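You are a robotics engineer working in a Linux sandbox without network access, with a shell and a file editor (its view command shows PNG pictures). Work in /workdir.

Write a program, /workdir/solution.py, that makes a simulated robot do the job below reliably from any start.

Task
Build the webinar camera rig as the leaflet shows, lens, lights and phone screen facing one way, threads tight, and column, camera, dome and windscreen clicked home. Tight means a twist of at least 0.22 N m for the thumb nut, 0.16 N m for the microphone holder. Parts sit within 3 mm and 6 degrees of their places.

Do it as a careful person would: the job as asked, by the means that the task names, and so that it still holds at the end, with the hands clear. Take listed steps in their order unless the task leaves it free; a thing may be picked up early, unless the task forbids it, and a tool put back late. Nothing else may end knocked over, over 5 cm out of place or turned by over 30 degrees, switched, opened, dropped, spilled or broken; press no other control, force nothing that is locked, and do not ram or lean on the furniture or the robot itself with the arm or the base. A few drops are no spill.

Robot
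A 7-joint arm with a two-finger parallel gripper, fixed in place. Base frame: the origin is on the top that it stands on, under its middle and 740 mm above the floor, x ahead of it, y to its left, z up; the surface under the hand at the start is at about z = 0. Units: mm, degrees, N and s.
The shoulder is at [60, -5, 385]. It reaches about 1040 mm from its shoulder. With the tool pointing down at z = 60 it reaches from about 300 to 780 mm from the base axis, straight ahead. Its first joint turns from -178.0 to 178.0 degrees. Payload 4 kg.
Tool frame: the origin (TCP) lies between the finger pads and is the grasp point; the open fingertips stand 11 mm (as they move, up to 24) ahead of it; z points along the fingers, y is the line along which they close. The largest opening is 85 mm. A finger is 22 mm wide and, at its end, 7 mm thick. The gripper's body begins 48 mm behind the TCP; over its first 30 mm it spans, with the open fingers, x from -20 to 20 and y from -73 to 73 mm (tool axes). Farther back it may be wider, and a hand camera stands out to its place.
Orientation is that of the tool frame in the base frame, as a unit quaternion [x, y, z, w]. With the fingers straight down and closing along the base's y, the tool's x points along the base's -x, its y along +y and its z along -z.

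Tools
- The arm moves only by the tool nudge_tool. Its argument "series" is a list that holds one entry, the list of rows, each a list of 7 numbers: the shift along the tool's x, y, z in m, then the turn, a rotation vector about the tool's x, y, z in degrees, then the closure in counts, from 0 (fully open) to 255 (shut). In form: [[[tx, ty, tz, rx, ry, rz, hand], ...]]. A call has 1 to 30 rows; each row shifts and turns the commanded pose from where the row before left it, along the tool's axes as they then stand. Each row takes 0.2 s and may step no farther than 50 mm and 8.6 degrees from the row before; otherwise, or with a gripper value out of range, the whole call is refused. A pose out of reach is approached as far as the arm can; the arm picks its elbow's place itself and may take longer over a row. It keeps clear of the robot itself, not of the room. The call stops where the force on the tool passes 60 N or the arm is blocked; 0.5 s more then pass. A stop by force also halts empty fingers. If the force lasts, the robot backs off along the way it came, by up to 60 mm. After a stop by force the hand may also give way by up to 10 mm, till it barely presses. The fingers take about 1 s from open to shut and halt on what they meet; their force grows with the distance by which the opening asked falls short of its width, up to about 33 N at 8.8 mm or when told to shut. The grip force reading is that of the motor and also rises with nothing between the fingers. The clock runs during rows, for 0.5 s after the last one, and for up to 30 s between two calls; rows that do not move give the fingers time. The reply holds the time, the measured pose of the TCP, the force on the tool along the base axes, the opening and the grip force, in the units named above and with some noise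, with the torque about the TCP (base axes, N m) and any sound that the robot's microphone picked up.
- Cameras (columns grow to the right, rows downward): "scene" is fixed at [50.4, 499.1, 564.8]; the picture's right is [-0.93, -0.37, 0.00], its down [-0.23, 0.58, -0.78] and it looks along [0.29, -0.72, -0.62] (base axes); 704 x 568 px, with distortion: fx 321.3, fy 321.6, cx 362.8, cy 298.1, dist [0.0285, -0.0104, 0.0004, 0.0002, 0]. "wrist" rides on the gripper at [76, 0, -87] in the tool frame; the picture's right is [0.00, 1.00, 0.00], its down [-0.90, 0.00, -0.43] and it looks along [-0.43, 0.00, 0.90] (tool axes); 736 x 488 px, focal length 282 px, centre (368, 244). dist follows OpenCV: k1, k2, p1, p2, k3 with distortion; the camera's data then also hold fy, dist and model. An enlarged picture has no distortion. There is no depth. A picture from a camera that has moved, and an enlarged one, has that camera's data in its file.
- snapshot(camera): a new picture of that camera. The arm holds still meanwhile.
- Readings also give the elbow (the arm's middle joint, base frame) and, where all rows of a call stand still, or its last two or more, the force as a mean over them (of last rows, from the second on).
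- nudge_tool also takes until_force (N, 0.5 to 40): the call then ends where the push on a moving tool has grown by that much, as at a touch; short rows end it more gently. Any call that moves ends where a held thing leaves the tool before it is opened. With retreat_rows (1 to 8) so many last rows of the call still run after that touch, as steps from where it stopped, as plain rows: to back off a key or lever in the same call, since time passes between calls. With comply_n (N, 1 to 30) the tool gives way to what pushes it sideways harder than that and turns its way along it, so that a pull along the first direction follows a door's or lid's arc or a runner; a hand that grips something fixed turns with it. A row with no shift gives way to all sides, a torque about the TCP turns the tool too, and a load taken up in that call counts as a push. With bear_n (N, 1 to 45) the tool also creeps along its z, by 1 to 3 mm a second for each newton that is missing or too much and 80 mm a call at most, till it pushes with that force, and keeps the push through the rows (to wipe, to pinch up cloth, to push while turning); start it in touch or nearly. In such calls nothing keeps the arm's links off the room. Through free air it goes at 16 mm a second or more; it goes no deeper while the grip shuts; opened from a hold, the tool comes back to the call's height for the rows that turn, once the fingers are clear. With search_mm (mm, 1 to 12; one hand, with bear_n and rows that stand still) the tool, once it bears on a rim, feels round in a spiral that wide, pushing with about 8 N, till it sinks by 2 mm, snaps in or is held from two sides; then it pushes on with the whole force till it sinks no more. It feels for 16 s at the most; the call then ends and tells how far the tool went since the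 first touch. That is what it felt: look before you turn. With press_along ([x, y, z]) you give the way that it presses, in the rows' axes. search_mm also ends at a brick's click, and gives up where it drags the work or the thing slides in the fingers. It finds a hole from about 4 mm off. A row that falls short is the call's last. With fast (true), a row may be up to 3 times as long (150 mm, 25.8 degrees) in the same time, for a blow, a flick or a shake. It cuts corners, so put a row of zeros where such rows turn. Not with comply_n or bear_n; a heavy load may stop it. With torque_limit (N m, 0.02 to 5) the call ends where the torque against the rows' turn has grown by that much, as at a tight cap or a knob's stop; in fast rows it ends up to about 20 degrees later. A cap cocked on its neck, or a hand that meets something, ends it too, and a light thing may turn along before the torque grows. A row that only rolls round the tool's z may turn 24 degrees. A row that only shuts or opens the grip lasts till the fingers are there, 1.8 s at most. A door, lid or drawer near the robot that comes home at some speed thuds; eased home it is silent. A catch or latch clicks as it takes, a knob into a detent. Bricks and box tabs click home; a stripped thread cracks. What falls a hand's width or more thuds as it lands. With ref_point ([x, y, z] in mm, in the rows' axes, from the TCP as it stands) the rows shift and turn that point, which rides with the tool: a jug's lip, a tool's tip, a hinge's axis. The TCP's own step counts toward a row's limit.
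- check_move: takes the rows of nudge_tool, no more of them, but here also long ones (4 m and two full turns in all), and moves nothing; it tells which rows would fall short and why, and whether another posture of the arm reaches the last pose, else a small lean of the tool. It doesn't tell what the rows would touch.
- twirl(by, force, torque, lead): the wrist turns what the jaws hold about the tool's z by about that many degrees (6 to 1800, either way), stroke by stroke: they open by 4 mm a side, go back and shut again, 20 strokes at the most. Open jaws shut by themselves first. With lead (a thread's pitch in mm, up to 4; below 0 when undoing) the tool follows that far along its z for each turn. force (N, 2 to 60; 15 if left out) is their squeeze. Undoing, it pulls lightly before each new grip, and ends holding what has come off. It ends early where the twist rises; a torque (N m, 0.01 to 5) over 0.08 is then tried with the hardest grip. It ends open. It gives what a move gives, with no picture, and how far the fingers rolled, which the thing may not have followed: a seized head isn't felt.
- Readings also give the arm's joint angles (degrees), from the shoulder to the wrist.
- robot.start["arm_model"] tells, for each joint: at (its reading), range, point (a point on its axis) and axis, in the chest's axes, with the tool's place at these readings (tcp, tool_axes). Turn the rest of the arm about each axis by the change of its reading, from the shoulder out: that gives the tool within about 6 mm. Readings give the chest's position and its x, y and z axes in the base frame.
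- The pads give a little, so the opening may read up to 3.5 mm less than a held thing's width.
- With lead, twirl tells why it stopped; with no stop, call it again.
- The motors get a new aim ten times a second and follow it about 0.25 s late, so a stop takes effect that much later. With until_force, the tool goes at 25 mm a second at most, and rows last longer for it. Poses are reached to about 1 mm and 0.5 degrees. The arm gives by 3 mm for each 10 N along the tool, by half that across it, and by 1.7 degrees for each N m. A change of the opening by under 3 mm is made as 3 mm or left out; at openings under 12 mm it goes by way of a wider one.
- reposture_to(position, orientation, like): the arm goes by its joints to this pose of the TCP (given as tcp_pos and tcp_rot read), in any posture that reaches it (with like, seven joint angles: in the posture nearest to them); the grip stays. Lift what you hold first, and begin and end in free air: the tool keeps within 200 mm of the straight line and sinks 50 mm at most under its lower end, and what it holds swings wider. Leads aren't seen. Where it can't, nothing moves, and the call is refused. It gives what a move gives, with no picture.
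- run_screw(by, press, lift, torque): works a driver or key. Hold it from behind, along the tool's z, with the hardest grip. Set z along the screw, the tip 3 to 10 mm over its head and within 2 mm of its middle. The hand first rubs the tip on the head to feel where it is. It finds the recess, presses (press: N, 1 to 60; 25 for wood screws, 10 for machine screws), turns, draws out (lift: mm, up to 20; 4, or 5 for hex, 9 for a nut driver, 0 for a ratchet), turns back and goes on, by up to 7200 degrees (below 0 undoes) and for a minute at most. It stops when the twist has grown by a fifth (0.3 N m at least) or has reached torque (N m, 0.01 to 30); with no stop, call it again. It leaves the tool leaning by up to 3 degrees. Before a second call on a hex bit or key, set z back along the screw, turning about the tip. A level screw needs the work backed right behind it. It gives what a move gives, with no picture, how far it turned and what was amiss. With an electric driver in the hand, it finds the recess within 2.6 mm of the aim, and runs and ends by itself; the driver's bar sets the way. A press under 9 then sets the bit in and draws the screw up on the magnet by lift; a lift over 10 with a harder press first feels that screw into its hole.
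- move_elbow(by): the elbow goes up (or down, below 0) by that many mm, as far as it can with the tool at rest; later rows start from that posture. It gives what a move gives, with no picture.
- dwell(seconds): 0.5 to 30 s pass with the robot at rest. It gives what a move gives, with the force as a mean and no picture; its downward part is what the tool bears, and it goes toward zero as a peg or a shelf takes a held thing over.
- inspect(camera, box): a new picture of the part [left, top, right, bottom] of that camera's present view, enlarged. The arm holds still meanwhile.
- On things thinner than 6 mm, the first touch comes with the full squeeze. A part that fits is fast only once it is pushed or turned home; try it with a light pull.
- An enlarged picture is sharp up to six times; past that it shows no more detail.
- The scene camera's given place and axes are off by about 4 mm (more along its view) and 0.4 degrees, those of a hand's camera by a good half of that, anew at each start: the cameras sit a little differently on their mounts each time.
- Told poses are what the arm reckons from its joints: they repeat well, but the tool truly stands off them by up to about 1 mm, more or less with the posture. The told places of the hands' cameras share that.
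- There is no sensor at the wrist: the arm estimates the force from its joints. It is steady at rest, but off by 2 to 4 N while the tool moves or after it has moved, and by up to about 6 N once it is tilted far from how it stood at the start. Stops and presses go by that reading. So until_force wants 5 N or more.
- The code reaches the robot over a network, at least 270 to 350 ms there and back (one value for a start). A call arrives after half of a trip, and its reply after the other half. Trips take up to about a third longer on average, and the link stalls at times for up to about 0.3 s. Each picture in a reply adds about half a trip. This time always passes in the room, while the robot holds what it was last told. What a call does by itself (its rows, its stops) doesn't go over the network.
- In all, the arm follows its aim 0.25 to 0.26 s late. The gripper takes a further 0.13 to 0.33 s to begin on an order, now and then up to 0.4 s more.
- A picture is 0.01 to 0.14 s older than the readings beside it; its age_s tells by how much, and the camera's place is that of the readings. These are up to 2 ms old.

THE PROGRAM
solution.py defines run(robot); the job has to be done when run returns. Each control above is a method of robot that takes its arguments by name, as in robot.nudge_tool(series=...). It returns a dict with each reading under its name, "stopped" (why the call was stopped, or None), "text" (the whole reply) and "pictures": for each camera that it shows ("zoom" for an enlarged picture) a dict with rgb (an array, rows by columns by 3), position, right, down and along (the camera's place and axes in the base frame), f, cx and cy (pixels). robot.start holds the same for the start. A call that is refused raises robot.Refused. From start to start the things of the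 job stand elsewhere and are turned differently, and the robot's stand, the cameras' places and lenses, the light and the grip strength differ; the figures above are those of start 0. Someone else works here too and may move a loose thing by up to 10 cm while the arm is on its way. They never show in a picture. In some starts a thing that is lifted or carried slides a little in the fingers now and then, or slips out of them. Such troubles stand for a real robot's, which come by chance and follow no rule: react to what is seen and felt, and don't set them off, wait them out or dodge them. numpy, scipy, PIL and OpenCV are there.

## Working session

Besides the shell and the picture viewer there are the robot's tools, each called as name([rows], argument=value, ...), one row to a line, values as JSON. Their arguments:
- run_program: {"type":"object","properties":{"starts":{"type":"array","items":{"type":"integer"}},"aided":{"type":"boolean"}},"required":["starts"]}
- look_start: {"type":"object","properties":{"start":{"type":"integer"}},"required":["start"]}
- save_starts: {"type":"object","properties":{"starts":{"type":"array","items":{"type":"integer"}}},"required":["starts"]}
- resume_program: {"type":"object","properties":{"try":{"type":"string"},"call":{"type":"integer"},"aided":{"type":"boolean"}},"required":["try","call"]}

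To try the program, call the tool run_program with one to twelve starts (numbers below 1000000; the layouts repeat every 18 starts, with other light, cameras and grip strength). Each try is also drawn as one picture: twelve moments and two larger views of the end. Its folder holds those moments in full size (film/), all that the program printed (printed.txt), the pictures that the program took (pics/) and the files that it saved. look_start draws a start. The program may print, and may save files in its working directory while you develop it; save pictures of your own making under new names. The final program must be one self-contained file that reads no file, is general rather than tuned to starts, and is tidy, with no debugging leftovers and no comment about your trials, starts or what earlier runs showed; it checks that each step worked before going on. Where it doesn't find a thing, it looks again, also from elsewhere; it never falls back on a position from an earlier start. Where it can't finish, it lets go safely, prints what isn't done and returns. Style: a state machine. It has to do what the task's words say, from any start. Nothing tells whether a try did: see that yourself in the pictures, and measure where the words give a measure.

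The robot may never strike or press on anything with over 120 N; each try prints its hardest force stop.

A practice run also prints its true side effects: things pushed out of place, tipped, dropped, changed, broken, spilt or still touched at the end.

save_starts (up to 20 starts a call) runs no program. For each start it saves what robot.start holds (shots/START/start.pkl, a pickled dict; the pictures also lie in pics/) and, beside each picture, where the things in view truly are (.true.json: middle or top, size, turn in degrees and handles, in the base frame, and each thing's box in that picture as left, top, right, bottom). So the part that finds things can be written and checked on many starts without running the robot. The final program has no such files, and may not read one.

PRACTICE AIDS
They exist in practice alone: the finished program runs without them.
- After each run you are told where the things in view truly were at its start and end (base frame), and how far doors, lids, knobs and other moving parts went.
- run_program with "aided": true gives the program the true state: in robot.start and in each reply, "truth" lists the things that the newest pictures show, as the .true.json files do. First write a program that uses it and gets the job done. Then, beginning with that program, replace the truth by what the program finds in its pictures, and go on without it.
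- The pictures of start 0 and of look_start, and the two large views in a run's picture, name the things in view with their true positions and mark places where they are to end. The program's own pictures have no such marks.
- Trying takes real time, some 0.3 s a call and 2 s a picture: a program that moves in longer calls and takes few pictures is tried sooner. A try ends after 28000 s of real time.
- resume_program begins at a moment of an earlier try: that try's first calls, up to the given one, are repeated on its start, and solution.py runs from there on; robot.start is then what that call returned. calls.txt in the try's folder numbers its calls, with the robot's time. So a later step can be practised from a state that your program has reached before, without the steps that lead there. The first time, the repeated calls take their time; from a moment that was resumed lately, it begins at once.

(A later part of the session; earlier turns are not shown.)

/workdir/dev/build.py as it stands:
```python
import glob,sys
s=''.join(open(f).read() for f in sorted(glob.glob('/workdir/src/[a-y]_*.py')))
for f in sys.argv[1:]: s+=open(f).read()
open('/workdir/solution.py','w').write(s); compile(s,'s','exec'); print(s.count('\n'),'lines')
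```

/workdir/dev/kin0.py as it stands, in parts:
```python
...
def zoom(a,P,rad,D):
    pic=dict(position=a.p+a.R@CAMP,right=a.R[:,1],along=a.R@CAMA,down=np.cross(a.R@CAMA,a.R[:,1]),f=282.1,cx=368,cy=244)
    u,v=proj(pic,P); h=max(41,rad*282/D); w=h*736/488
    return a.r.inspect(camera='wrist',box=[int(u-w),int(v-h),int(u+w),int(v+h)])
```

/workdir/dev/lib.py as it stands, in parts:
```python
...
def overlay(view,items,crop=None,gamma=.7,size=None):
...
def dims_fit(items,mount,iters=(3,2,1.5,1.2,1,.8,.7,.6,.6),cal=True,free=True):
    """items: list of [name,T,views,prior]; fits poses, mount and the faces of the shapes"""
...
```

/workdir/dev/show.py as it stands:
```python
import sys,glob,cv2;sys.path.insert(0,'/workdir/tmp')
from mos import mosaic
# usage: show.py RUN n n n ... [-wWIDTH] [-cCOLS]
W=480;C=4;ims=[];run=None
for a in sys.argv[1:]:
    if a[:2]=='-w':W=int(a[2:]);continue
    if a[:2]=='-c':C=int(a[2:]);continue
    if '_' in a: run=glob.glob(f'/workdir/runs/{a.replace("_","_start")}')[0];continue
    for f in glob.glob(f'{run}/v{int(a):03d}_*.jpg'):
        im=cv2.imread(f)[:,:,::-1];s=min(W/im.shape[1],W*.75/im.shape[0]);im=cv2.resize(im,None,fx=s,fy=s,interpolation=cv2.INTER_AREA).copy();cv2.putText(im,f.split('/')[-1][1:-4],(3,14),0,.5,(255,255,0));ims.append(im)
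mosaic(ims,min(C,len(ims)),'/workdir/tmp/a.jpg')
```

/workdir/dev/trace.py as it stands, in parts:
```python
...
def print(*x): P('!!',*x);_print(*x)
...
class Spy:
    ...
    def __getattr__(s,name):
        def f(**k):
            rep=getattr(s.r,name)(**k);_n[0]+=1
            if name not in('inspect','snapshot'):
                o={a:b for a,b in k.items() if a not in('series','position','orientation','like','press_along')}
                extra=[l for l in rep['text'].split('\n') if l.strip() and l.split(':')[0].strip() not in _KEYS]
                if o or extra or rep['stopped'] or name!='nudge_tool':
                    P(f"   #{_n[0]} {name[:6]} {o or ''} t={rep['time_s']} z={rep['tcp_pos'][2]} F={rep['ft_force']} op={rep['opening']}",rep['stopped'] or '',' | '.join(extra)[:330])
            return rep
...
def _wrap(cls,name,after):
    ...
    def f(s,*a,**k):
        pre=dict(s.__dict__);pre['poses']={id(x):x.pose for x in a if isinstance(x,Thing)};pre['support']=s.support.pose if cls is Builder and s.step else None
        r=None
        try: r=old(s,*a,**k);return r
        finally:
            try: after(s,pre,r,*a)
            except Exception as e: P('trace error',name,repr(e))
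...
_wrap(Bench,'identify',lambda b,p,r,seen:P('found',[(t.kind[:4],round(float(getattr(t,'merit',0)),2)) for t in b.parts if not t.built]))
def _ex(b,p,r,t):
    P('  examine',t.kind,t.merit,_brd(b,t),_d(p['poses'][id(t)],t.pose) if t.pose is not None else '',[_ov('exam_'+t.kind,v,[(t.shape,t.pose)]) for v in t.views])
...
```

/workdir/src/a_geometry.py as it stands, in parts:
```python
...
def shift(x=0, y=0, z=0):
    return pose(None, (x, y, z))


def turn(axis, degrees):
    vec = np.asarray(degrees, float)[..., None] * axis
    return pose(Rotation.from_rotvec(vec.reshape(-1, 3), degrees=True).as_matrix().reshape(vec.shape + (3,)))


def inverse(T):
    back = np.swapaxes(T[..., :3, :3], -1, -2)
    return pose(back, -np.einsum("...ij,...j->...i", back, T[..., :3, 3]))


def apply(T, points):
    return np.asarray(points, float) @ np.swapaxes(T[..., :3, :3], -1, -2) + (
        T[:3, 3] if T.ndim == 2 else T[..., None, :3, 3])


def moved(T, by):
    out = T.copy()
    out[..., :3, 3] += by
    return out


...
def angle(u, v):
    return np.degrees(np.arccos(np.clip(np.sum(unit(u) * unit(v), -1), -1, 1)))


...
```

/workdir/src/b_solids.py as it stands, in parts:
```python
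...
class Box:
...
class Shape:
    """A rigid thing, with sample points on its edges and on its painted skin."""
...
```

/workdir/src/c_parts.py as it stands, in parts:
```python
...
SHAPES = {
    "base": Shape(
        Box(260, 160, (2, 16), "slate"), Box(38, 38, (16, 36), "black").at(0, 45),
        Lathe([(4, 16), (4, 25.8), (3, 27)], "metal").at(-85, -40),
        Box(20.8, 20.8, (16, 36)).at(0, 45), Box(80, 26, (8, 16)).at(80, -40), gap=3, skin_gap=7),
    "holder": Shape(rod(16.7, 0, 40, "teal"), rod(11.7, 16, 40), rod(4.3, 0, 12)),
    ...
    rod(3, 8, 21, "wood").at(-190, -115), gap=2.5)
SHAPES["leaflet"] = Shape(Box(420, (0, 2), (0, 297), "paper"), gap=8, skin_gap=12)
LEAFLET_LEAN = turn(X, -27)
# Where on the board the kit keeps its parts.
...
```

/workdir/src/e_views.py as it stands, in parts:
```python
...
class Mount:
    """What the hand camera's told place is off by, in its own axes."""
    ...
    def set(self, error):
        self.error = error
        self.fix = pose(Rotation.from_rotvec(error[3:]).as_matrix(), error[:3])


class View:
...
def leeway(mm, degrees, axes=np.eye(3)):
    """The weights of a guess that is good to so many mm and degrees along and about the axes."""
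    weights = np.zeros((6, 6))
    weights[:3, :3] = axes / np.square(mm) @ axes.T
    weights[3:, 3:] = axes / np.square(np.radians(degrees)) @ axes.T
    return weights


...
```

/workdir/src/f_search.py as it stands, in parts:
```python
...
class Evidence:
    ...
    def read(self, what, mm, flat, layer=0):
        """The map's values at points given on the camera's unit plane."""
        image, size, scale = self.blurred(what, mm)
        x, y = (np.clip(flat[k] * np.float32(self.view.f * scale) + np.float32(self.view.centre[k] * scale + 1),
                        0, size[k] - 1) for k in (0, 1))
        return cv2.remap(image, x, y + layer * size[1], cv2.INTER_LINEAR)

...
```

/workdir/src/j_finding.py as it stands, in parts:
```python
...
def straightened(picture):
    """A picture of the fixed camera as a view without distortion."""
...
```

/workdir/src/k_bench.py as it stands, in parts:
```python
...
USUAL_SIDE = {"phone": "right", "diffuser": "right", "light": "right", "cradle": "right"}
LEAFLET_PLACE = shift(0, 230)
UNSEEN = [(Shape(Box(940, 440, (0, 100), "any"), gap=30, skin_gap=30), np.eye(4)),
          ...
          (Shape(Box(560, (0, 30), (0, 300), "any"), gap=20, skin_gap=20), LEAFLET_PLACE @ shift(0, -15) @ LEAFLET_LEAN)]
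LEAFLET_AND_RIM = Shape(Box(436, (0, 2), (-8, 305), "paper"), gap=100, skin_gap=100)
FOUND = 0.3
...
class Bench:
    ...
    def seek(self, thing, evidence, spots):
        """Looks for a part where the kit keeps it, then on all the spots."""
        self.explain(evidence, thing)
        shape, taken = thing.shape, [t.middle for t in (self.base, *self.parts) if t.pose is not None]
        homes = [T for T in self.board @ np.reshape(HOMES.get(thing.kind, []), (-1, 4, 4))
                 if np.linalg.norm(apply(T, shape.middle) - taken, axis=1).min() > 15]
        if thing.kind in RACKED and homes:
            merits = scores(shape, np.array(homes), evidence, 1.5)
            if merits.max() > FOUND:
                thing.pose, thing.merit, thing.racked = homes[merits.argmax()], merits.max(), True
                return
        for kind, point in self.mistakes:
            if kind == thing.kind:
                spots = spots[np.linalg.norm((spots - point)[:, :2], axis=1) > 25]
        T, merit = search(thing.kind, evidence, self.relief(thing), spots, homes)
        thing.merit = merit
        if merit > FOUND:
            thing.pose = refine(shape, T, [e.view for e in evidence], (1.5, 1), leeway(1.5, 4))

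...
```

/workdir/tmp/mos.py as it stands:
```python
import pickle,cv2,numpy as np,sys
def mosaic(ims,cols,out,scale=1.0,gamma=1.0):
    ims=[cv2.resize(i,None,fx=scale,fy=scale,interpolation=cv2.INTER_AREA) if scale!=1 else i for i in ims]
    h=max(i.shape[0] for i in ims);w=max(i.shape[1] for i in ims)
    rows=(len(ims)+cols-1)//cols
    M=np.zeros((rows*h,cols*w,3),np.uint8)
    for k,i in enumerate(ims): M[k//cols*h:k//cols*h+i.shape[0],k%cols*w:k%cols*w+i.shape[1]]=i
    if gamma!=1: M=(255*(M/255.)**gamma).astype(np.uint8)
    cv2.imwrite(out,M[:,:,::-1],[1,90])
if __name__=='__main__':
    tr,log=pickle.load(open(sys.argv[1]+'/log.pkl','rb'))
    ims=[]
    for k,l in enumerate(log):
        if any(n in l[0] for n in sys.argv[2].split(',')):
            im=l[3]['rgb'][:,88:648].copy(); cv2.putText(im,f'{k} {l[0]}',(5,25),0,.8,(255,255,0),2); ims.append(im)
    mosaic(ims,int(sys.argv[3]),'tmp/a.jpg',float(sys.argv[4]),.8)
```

View /workdir/tmp/a.jpg

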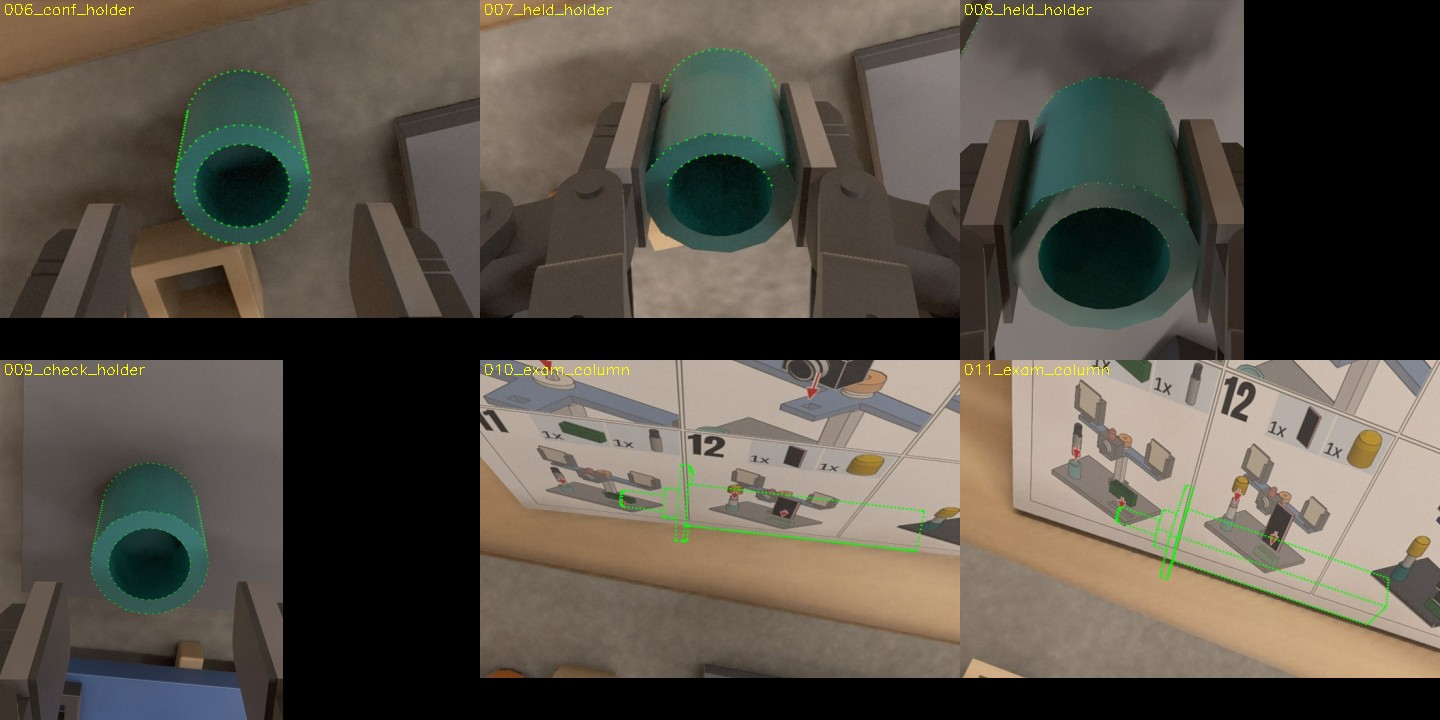

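```bash
cd /workdir; cat > tmp/l1.py <<'E'
exec(open('/workdir/dev/lib.py').read())
d='runs/011_start14/';B,cast,e,L,rig,c=pickle.load(open(d+'state28.pkl','rb'));M=Mount();M.set(e)
def pic(n):
    j=json.load(open(d+f'pics/{n}.json'));j['rgb']=cv2.imread(d+f'pics/{n}.png')[:,:,::-1].copy();return j
print(inverse(B)@L[1][0])
ims=[overlay(View(pic(n),None,None,M),[(SHAPES['leaflet'],L[1][0])]) for n in ('022_zoom','014_zoom','025_zoom')]+[overlay(straightened(pic('020_scene')),[(SHAPES['leaflet'],L[1][0])])]
mosaic(ims,4,'tmp/a.jpg',.6)
E
timeout 100 python3 tmp/l1.py
```

```text
[[  1.    -0.08  -0.04 -36.18]
 [  0.09   0.89   0.45 226.99]
 [ -0.    -0.45   0.89   2.79]
 [  0.     0.     0.     1.  ]]
```

View /workdir/tmp/a.jpg

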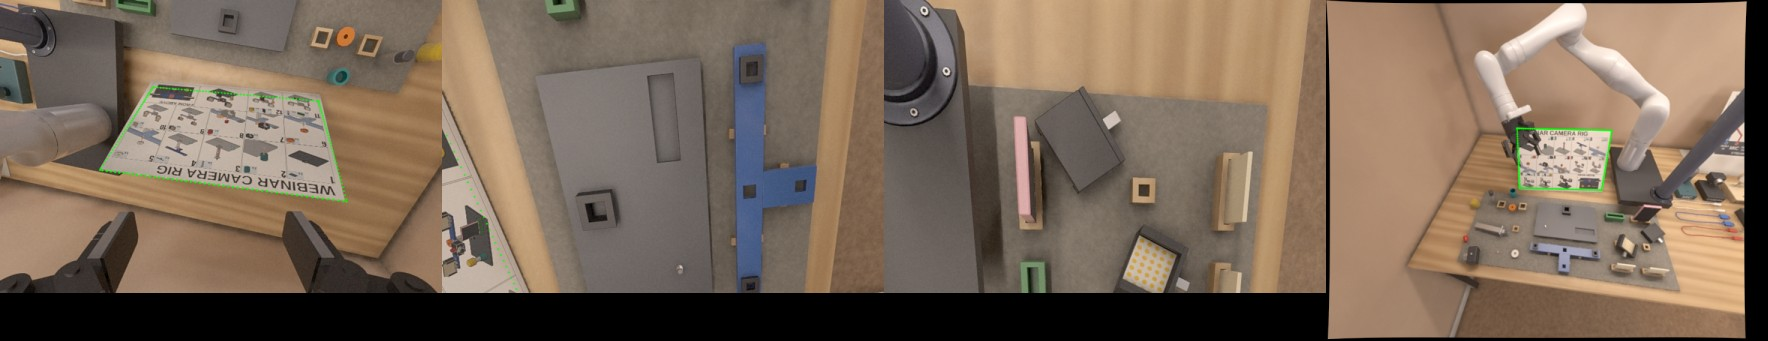

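```bash
cd /workdir; cat > tmp/l2.py <<'E'
exec(open('/workdir/dev/lib.py').read())
d='runs/011_start14/';B,cast,e,L,rig,c=pickle.load(open(d+'state28.pkl','rb'));M=Mount();M.set(e)
def pic(n):
    j=json.load(open(d+f'pics/{n}.json'));j['rgb']=cv2.imread(d+f'pics/{n}.png')[:,:,::-1].copy();return j
V=[View(pic(n),None,None,M) for n in ('022_zoom','014_zoom','000_wrist','018_zoom','019_zoom')]+[straightened(pic('020_scene'))]+[View(pic(f[-12:-4]),None,None,M) for f in sorted(glob.glob(d+'pics/*zoom.png'))[-2:]]
SHAPES['leaflet']=Shape(Box(424,(0,2),(0,312),'paper'),gap=8,skin_gap=12)
T=moved(L[1][0],B[:3,:3]@[0,-16,0])@turn(X,-2)
it=[['leaflet',T,V,leeway([20,20,3],[3,1,3])]]
sh=dims_fit(it,M,(12,10,8,6,5,4,3,2,2,2),cal=False);T=it[0][1];print(inverse(B)@T,angle(T[:3,2],Z))
mosaic([overlay(v,[(sh['leaflet'],T)]) for v in V],4,'tmp/a.jpg',.55)
E
timeout 100 python3 tmp/l2.py; python3 -c "
import json
for n in range(18):
  print([(t['size'],t['centre'][2]) for t in json.load(open(f'/workdir/shots/{n}/pics/000_scene.true.json'))['things'] if 'leaflet' in t['name']],end=' ')"
```

```text
leaflet: B[-212.7 (212) 1.1 1.2 4.4 307.1] 
mount [-0.69  3.12 -2.56] [-0.13  0.11  0.15]
[[  1.    -0.07  -0.04 -29.96]
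 [  0.08   0.86   0.5  209.56]
 [ -0.    -0.5    0.87   1.54]
 [  0.     0.     0.     1.  ]] 29.800506927212624
[([420.0, 193.0, 265.0], 133.0)] [] [] [] [] [] [([420.0, 193.0, 265.0], 133.0)] [([420.0, 193.0, 265.0], 133.0)] [] [] [] [] [] [([420.0, 193.0, 265.0], 133.0)] [([420.0, 193.0, 265.0], 133.0)] [([420.0, 193.0, 265.0], 133.0)] [([420.0, 193.0, 265.0], 133.0)] [] 
```

View /workdir/tmp/a.jpg

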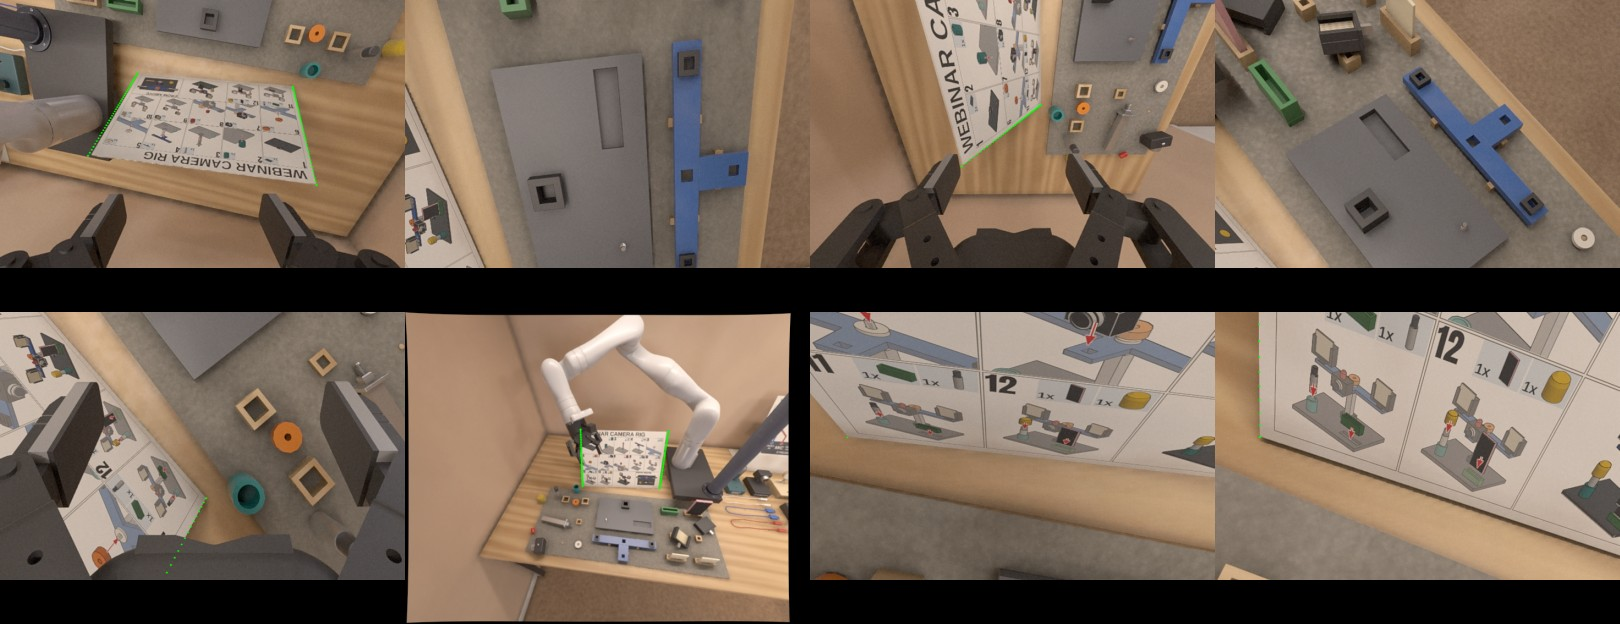

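```bash
cd /workdir; cat > dev/ed.py <<'E'
def sub(p,a,b):
    p=p if p[0]=='/' else __import__('glob').glob(f'/workdir/src/{p}_*.py')[0]
    s=open(p).read(); assert a in s,(p,a); open(p,'w').write(s.replace(a,b))
def between(p,a,b,new):
    p=p if p[0]=='/' else __import__('glob').glob(f'/workdir/src/{p}_*.py')[0]
    s=open(p).read(); i=s.index(a); j=s.index(b,i) if b else len(s); open(p,'w').write(s[:i]+new+s[j:])
E
python3 - <<'E'
exec(open('/workdir/dev/ed.py').read())
sub('c','Box(420, (0, 2), (0, 297), "paper")','Box(420, (0, 3), (4, 306), "paper")')
sub('c','turn(X, -27)','turn(X, -30)')
sub('k','Box(436, (0, 2), (-8, 305), "paper")','Box(444, (0, 2), (-10, 318), "paper")')
sub('k','LEAFLET_PLACE = shift(0, 230)','LEAFLET_PLACE = shift(0, 215)')
sub('k','''        for kind, point in self.mistakes:''','''        behind = apply(inverse(self.leaflet.pose @ inverse(LEAFLET_LEAN)), spots)
        spots = spots[(np.abs(behind[:, 0]) > 210) | (behind[:, 1] < 0)]
        for kind, point in self.mistakes:''')
t='/workdir/dev/trace.py'
sub(t,"_KEYS={","_KEYS={\"joints allow a turn about the tool's z of\",'stopped','stopped in row',")
sub(t,"l.split(':')[0].strip() not in _KEYS]","l.split(':')[0].strip(' 0123456789') not in _KEYS]")
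sub(t,"rep['stopped'] or '',","(rep['stopped'] or '').replace('the force on the tool changed by as much as was asked; the commanded pose now lies on the row\\'s line, as far along as the tool got','TOUCH'),")
sub(t,"def _ex(","""def _pk(v):
    c=v.told;return (dict(rgb=cv2.imencode('.jpg',v.rgb,[1,97])[1],position=c[:3,3],right=c[:3,0],down=c[:3,1],along=c[:3,2],f=v.f,cx=v.centre[0]+.5,cy=v.centre[1]+.5),v.tool)
_wrap(Bench,'take_stock',lambda b,p,r,seen,wide:pickle.dump(({z:[_pk(v) for v in vs] for z,vs in seen.items()},[_pk(v) for v in wide],p['board']),open('survey.pkl','wb')))
def _ex(""")
E
python3 dev/build.py dev/trace.py
```

```text
2235 lines
```

run_program(starts=[14,2])

```text
start 14: the program ran to its end; ended at 548 s after 213 calls; force stops 0; side effects: rig tally is still touched; picture: runs/012_start14/film.png
truly, at the start (base frame, mm): crossbar middle [340.0, 457.0, 29.0], turned 180.0 degrees; thick washer middle [530.0, 460.0, 19.0], turned 180.0 degrees; video light middle [103.0, 391.0, 33.0], turned 155.0 degrees; diffuser middle [130.0, 465.0, 41.0], turned 180.0 degrees; video light middle [-27.0, 318.0, 20.0], turned 34.0 degrees; diffuser middle [20.0, 465.0, 41.0], turned 180.0 degrees; pencil microphone middle [683.0, 235.0, 52.0], turned -18.0 degrees; phone cradle middle [130.0, 260.0, 25.0], turned 180.0 degrees; pink phone middle [20.0, 260.0, 75.0], turned 180.0 degrees; square column middle [649.0, 376.0, 23.0], turned -8.0 degrees; thumb nut middle [587.0, 264.0, 17.0], turned 149.0 degrees; small camera middle [688.0, 492.0, 36.0], turned 103.0 degrees; signal dome middle [745.0, 427.0, 17.0], turned -149.0 degrees; microphone holder middle [600.0, 189.0, 28.0], turned 16.0 degrees; foam windscreen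 middle [768.0, 262.0, 24.0], turned -21.0 degrees; rig leaflet middle [381.0, 36.0, 133.0], turned -175.0 degrees
truly, at the end (base frame, mm): crossbar middle [340.0, 286.0, 146.0], turned 180.0 degrees; thick washer middle [340.0, 255.0, 159.0], turned 7.0 degrees; video light middle [102.0, 392.0, 32.0], turned 155.0 degrees; diffuser middle [130.0, 465.0, 41.0], turned 180.0 degrees; video light middle [-27.0, 318.0, 20.0], turned 34.0 degrees; diffuser middle [20.0, 465.0, 41.0], turned 180.0 degrees; pencil microphone middle [683.0, 235.0, 52.0], turned -18.0 degrees; phone cradle middle [130.0, 260.0, 25.0], turned 180.0 degrees; pink phone middle [20.0, 260.0, 75.0], turned 180.0 degrees; square column middle [340.0, 255.0, 90.0], turned 0.0 degrees; thumb nut middle [367.0, 397.0, 17.0], turned 16.0 degrees; small camera middle [308.0, 421.0, 35.0], turned 124.0 degrees; signal dome middle [745.0, 427.0, 47.0], turned -149.0 degrees; microphone holder middle [425.0, 340.0, 44.0], turned -69.0 degrees; foam windscreen middle [769.0, 262.0, 24.0], turned -21.0 degrees; rig parts board middle [340.0, 345.0, 15.0], turned 180.0 degrees
camera: the part has moved
camera: the part isn't to be seen
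dome: no clear way with the part
Not done: dome, left light, right light, left diffuser, right diffuser, cradle, microphone, phone, windscreen

start 2: the program ran to its end; ended at 1122 s after 424 calls; force stops 0; side effects: none; picture: runs/012_start2/film.png
truly, at the start (base frame, mm): crossbar middle [290.0, 457.0, 29.0], turned 180.0 degrees; thick washer middle [480.0, 460.0, 19.0], turned 180.0 degrees; video light middle [80.0, 375.0, 46.0], turned 180.0 degrees; diffuser middle [80.0, 465.0, 41.0], turned 180.0 degrees; video light middle [-116.0, 451.0, 20.0], turned -3.0 degrees; diffuser middle [-30.0, 465.0, 41.0], turned 180.0 degrees; pencil microphone middle [627.0, 448.0, 52.0], turned -73.0 degrees; phone cradle middle [73.0, 292.0, 25.0], turned 135.0 degrees; pink phone middle [-30.0, 260.0, 75.0], turned 180.0 degrees; square column middle [493.0, 217.0, 23.0], turned -174.0 degrees; thumb nut middle [678.0, 417.0, 17.0], turned 22.0 degrees; small camera middle [535.0, 395.0, 36.0], turned -88.0 degrees; signal dome middle [465.0, 170.0, 9.0], turned -1.0 degrees; microphone holder middle [572.0, 194.0, 28.0], turned -93.0 degrees; foam windscreen middle [731.0, 520.0, 18.0], turned 89.0 degrees; rig base middle [290.0, 300.0, 26.0], turned 180.0 degrees
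truly, at the end (base frame, mm): crossbar middle [290.0, 285.0, 149.0], turned -180.0 degrees; thick washer middle [232.0, 482.0, 11.0], turned 9.0 degrees; video light middle [80.0, 375.0, 46.0], turned 180.0 degrees; diffuser middle [80.0, 465.0, 41.0], turned 180.0 degrees; video light middle [-116.0, 451.0, 19.0], turned -2.0 degrees; diffuser middle [-30.0, 465.0, 41.0], turned 180.0 degrees; pencil microphone middle [627.0, 448.0, 52.0], turned -73.0 degrees; phone cradle middle [73.0, 292.0, 25.0], turned 135.0 degrees; pink phone middle [-30.0, 260.0, 75.0], turned 180.0 degrees; square column middle [290.0, 255.0, 90.0], turned 0.0 degrees; thumb nut middle [678.0, 417.0, 17.0], turned 22.0 degrees; small camera middle [535.0, 395.0, 36.0], turned -88.0 degrees; signal dome middle [465.0, 170.0, 9.0], turned -1.0 degrees; microphone holder middle [375.0, 340.0, 44.0], turned 79.0 degrees; foam windscreen middle [731.0, 520.0, 18.0], turned 89.0 degrees; rig base middle [290.0, 300.0, 26.0], turned 180.0 degrees
washer: the fingers closed to 0.0 mm
washer: there is no way to take the part
washer: there is no way to take the part
washer: there is no way to take the part
washer: there is no way to take the part
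washer: there is no way to take the part
washer: there is no way to take the part
Not done: washer, thumb nut, camera, dome, left light, right light, left diffuser, right diffuser, cradle, microphone, phone, windscreen
```

```bash
cd /workdir; cut -c1-330 runs/012_start14/o.txt | sed -n '/== column/,$p' | grep -v "until_force': 9"
```

```text
== column call 53 t 212.50 cpu 43 real 367
  examine column 0.94 [-307.  -32.   23.] tilt 87 [ 0.7 -0.5 -0.7][177.8 -24.2 -10.8] [7, 8]
  plan final 3.40 tilt 42>45 w 20.0 slack 7.0 at [14.1  0.  80. ]  cpu 44
  confirm True 0.70 [-1.1  0.1 -0.2][0.9 2.3 0. ] 9
  held 0.42 op 20.00 [ 0.1  0.3 -1.3][-0.3  0.5  0.2] 10
  held 0.44 op 20.00 [0.2 0.1 0.8][-0.1  0.4 -0.2] 11
  held 0.44 op 20.00 [ 0.2  0.  -0.3][-0.1  0.7 -0.2] 12
  aligned: support moved [ 0.3 -0.1 -0.3][-0.1 -0.1  0. ] part off [-0.2  0.1 22.9][-0.3  0.1  0. ]
   #77 nudge_ {'until_force': 8} t=249.5 z=101.9 F=[1.1, -1.1, 1.2] op=20.0  
   #78 nudge_ {'bear_n': 20} t=252.0 z=97.3 F=[-0.2, -1.4, 19.0] op=20.0  
  inserted [ 0.3 -0.4 -6.1][ 0.   0.1 -0. ] [ 1.2 -1.6  9.9]
  check 0.48 [ 0.4 -0.4 -1.3][ 0.  -0.2  0.8] 13
== crossbar call 83 t 257.00 cpu 45 real 435
  plan final 8.66 tilt 0>0 w 40.0 slack 7.0 at [  0.  -27.8  29.1]  cpu 46
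  confirm True 1.60 [ 0.3 -0.3 -0. ][-0.5 -0.1 -0. ] 14
  held 1.46 op 40.00 [ 0.   0.2 -0.2][-0.2 -0.3  0. ] 15
  held 1.53 op 40.00 [ 0.  -0.1 -0.1][-0.  -0.1 -0. ] 16
  aligned: support moved [-0.4 -0.2 -0.1][-0.   0.2 -0.2] part off [ 0.2 -0.  34.1][ 0.1 -0.1  0. ]
   #96 nudge_ {'until_force': 8} t=282.2 z=172.4 F=[-0.4, 0.5, 0.5] op=40.0  
  inserted [-0.1 -0.5 -2.6][ 0.1 -0.1  0. ] [-0.4  0.5  0.5]
  check 1.64 [-0.  -0.3 -4.5][0.1 0.  0.2] 17
== washer call 100 t 285.80 cpu 47 real 476
  plan final 7.45 tilt 0>0 w 28.0 slack 7.0 at [ 0.  0. 22.]  cpu 55
  confirm True 1.67 [ 0.5 -0.6  0.8][-0.2 -0.   0.2] 18
  held 0.21 op 26.80 [-6.6  0.1 -5.6][-0.8 50.8 -1.6] 19
  held 0.04 op 26.80 [-0.2 -0.1  0.1][ 0.5 -0.5 -0.6] 20
  aligned: support moved [-0.  -0.1 -0.3][-0.1  0.1 -0. ] part off [-0.  -0.3 23.9][-0.1 -0.2 -0.3]
   #116 nudge_ {'until_force': 8} t=322.8 z=177.2 F=[-0.9, -1.1, -0.9] op=26.4 stopped in row 6: TOUCH 
   #117 nudge_ {'bear_n': 9, 'search_mm': 3} t=340.3 z=176.3 F=[-0.3, -1.4, 6.3] op=26.0  the tool went since the first touch: [-0.2, 2.5, -0.2]
  inserted [ 0.5  3.1 15.4][ 0.1 -0.2  0.1] [ 0.1 -1.4  4.2]
  check 0.35 [-0.9  0.1  1.6][ 0.5 -2.8  0. ] 21
== thumb nut call 121 t 344.90 cpu 56 real 609
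  examine nut 1.26 [-247.   81.   17.] tilt 1 [-0.3 -0.1 -0.4][ 0.   1.2 -1.3] [22, 23]
  plan final 3.40 tilt 1>0 w 33.4 slack 7.0 at [ 0.   0.  28.5]  cpu 57
  confirm True 0.88 [-0.1 -0.1  0.1][0.1 0.1 1.5] 24
  held 0.41 op 31.60 [-1.5  0.2  0.8][-0.9 -1.  -0.1] 25
  held 0.30 op 31.20 [-0.3 -0.1 -0.4][ 0.6 -0.1 -0. ] 26
  held 0.34 op 31.20 [ 0. -0.  0.][0.1 0.1 0. ] 27
  aligned: support moved [ 0.8 -1.5 -0.2][-1.4  0.6 -0. ] part off [ 0.3  0.7 18.8][ 0.   0.2 -0.1]
   #143 nudge_ {'until_force': 8} t=379.1 z=204.0 F=[1.0, -1.4, -1.8] op=31.2 stopped in row 6: TOUCH 
  inserted [ 0.5  0.6 13.1][-0.   0.  -0.2] [ 1.  -1.4 -1.8]
   #144 twirl {'by': 1800, 'force': 20, 'torque': 0.308, 'lead': 1.5} t=404.3 z=199.9 F=[1.8, -0.5, 0.2] op=0.0 the grip shut on nothing heard: thud | fingers rolled: 210.0 | strokes: 2
   #145 twirl {'by': 1800, 'force': 20, 'torque': 0.308, 'lead': 1.5} t=406.7 z=199.9 F=[1.6, -0.5, 0.1] op=0.0 the jaws are shut, and hold nothing fingers rolled: 0.0 | strokes: 0
   #146 twirl {'by': 1800, 'force': 20, 'torque': 0.308, 'lead': 1.5} t=409.0 z=199.9 F=[1.6, -0.4, 0.1] op=0.0 the jaws are shut, and hold nothing fingers rolled: 0.0 | strokes: 0
  screwed [-1.4  1.7  9. ][  0.   -0.6 -29.6] [ 1.6 -0.4  0.1]
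  check -0.06 [ 6.5 -3.2 -7.3][ -6.9 -12.5  -0. ] 28
== camera call 150 t 412.30 cpu 58 real 694
  examine camera 0.73 [-349. -148.   35.] tilt 2 [ 1.8 -0.3 -1.2][-0.1 -1.9  1.1] [29, 30]
  plan final 1.40 tilt 17>15 w 58.0 slack 7.0 at [ 0.   1.  31.9]  cpu 60
  confirm False -0.49 [0. 0. 0.][0. 0. 0.] 31
!! camera: the part has moved
  examine camera -0.18 LOST  []
!! camera: the part isn't to be seen
  look_for camera 0.69 [-280.  -82.   31.] tilt 28
  examine camera 0.80 [-280.  -83.   31.] tilt 26 [-0.3  2.4 -0.5][ 1.8 -0.7 -2.4] [32, 33]
  plan final 2.13 tilt 4>30 w 58.0 slack 7.0 at [ 0.   2.2 31.8]  cpu 67
  confirm True 0.78 [ 1.6 -1.2 -3.4][ 0.1 -3.4  1.5] 34
  held 0.61 op 58.00 [-0.7  0.5  0.6][-0.9 -0.1 -0.1] 35
  held 0.58 op 58.00 [ 0.1 -0.2 -0. ][0.  0.  0.1] 36
  held 0.58 op 58.00 [-0.   0.1  0. ][-0.1 -0.  -0. ] 37
  aligned: support moved [-0.3 -0.  -0.1][ 0.1  0.  -0.3] part off [ 0.2 -0.1 12. ][-0.1 -0.2 -0. ]
   #195 nudge_ {'until_force': 8} t=490.3 z=174.8 F=[2.0, 0.6, 1.3] op=58.0  
   #196 nudge_ {'bear_n': 20} t=492.7 z=166.9 F=[1.1, 2.8, 20.0] op=58.0  
   #197 nudge_  t=493.8 z=166.5 F=[2.5, 4.8, 4.4] op=58.0  heard: snap
  inserted [ 0.4  1.7 -8.5][0.6 0.1 0.4] [2.5 4.8 4.4]
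   #198 nudge_  t=496.1 z=166.5 F=[1.9, 0.9, -0.8] op=65.2  heard: thud
  check 0.13 [ -0.1  -4.5 -11.3][-2.6  0.8  0.4] 38
== dome call 201 t 497.70 cpu 68 real 824
  examine dome 1.09 [-405.  -82.   17.] tilt 90 [ 0.  -0.4 -0.5][-14.6  25.4   0.4] [39, 40]
  plan rest 8.41 tilt 24>0 w 23.0 slack 7.0 at [24.9 -3.3 11.5] [ -58.3 -146.    17.1] cpu 133
  confirm True 0.89 [-0.1 -0.1  0.3][ 0.5  0.8 -0.1] 41
  held 0.95 op 22.80 [ 0.6 -0.1 -1.2][ -7.2 -62.8   0.3] 42
!! dome: no clear way with the part
!! Not done: dome, left light, right light, left diffuser, right diffuser, cradle, microphone, phone, windscreen
```

```bash
cd /workdir; python3 dev/show.py 012_14 11 13 16 17 18 19 20 21 25 27 37 38 -c4 -w420;  cut -c1-250 runs/012_start2/o.txt | sed -n '/== column/,/== washer/p' | grep -v "until_force': 9"; python3 -c "
import json
print([(t['name'],t['size']) for t in json.load(open(f'/workdir/shots/14/pics/000_scene.true.json'))['things']])"
```

```text
== column call 60 t 218.00 cpu 43 real 365
  examine column 0.97 [-206.  129.   25.] tilt 86 [-0.4 -1.1  0.7][177.7  19.7  12.8] [8, 9]
  plan final 10.35 tilt 26>60 w 20.0 slack 7.0 at [-17.5   0.   49.7]  cpu 46
  confirm True 0.84 [1.6 0.3 3.7][-1.7  2.1 -0.1] 10
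  held 0.41 op 20.00 [-0.3  0.2  0.9][-0.2 -1.   0.2] 11
  held 0.31 op 20.00 [-0.6 -0.   1.3][-0.2 -1.2 -0.3] 12
  held 0.30 op 20.00 [ 0.1  0.  -0.1][-0.   0.3  0. ] 13
  aligned: support moved [-0.  -0.6 -0.3][-0.2  0.3 -0. ] part off [ 0.4 -0.8 23. ][-0.5 -0.   0.1]
   #85 nudge_ {'until_force': 8} t=262.1 z=84.5 F=[-1.0, 0.9, 0.3] op=20.0 stopped in row 7: TOUCH 
   #86 nudge_ {'bear_n': 20, 'search_mm': 3} t=275.0 z=67.3 F=[-2.0, 1.2, 0.7] op=20.0 stopped in row 8: it sank and bears again, or is held from two sides; the commanded pose is now the measured one the tool went since the first touch: [0.8, 0.4, -2
  inserted [-0.6 -0.1 -6.6][-0.   2.5  0.4] [-2.   1.2  0.7]
  check 0.55 [-0.4  0.3 -1.9][-0.2 -0.  -0.1] 14
== crossbar call 90 t 278.10 cpu 47 real 465
  plan final 8.74 tilt 0>0 w 40.0 slack 7.0 at [  0.  -27.8  29.1]  cpu 48
  confirm True 1.52 [ 0.1 -0.7 -0. ][-0.3 -0.1 -0. ] 15
  held 1.07 op 40.00 [-0.4  0.1 -0.4][-0.1 -0.8 -0.1] 16
  held 1.08 op 40.00 [ 0. -0. -0.][-0.  -0.2  0. ] 17
  held 1.07 op 40.00 [0. 0. 0.][0.  0.1 0. ] 18
  aligned: support moved [0. 0. 0.][0. 0. 0.] part off [ 0.3 -0.1 33.4][ 0.   0.2 -0.2]
   #110 nudge_ {'until_force': 8} t=308.8 z=174.6 F=[-3.1, -0.6, -0.4] op=40.0  
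  inserted [-0.5  0.2 -0.9][ 0.  -0.4  0.1] [-3.1 -0.6 -0.4]
  check 0.94 [0.7 0.6 1.1][5.4 1.5 0.3] 19
== washer call 114 t 312.40 cpu 49 real 518
[('crossbar', [270.0, 90.0, 18.0]), ('thick washer', [28.0, 28.0, 5.0]), ('video light', [74.0, 24.0, 73.0]), ('diffuser', [62.0, 4.0, 66.0]), ('video light', [74.0, 24.0, 73.0]), ('diffuser', [62.0, 4.0, 66.0]), ('pencil microphone', [22.0, 22.0, 88.0]), ('phone cradle', [78.0, 24.0, 34.0]), ('pink phone', [66.0, 9.0, 134.0]), ('square column', [36.0, 36.0, 151.0]), ('thumb nut', [34.0, 34.0, 18.0]), ('small camera', [58.0, 49.0, 55.0]), ('signal dome', [18.0, 18.0, 23.0]), ('microphone holder', [34.0, 34.0, 40.0]), ('foam windscreen', [36.0, 36.0, 41.0]), ('rig leaflet', [420.0, 193.0, 265.0])]
```

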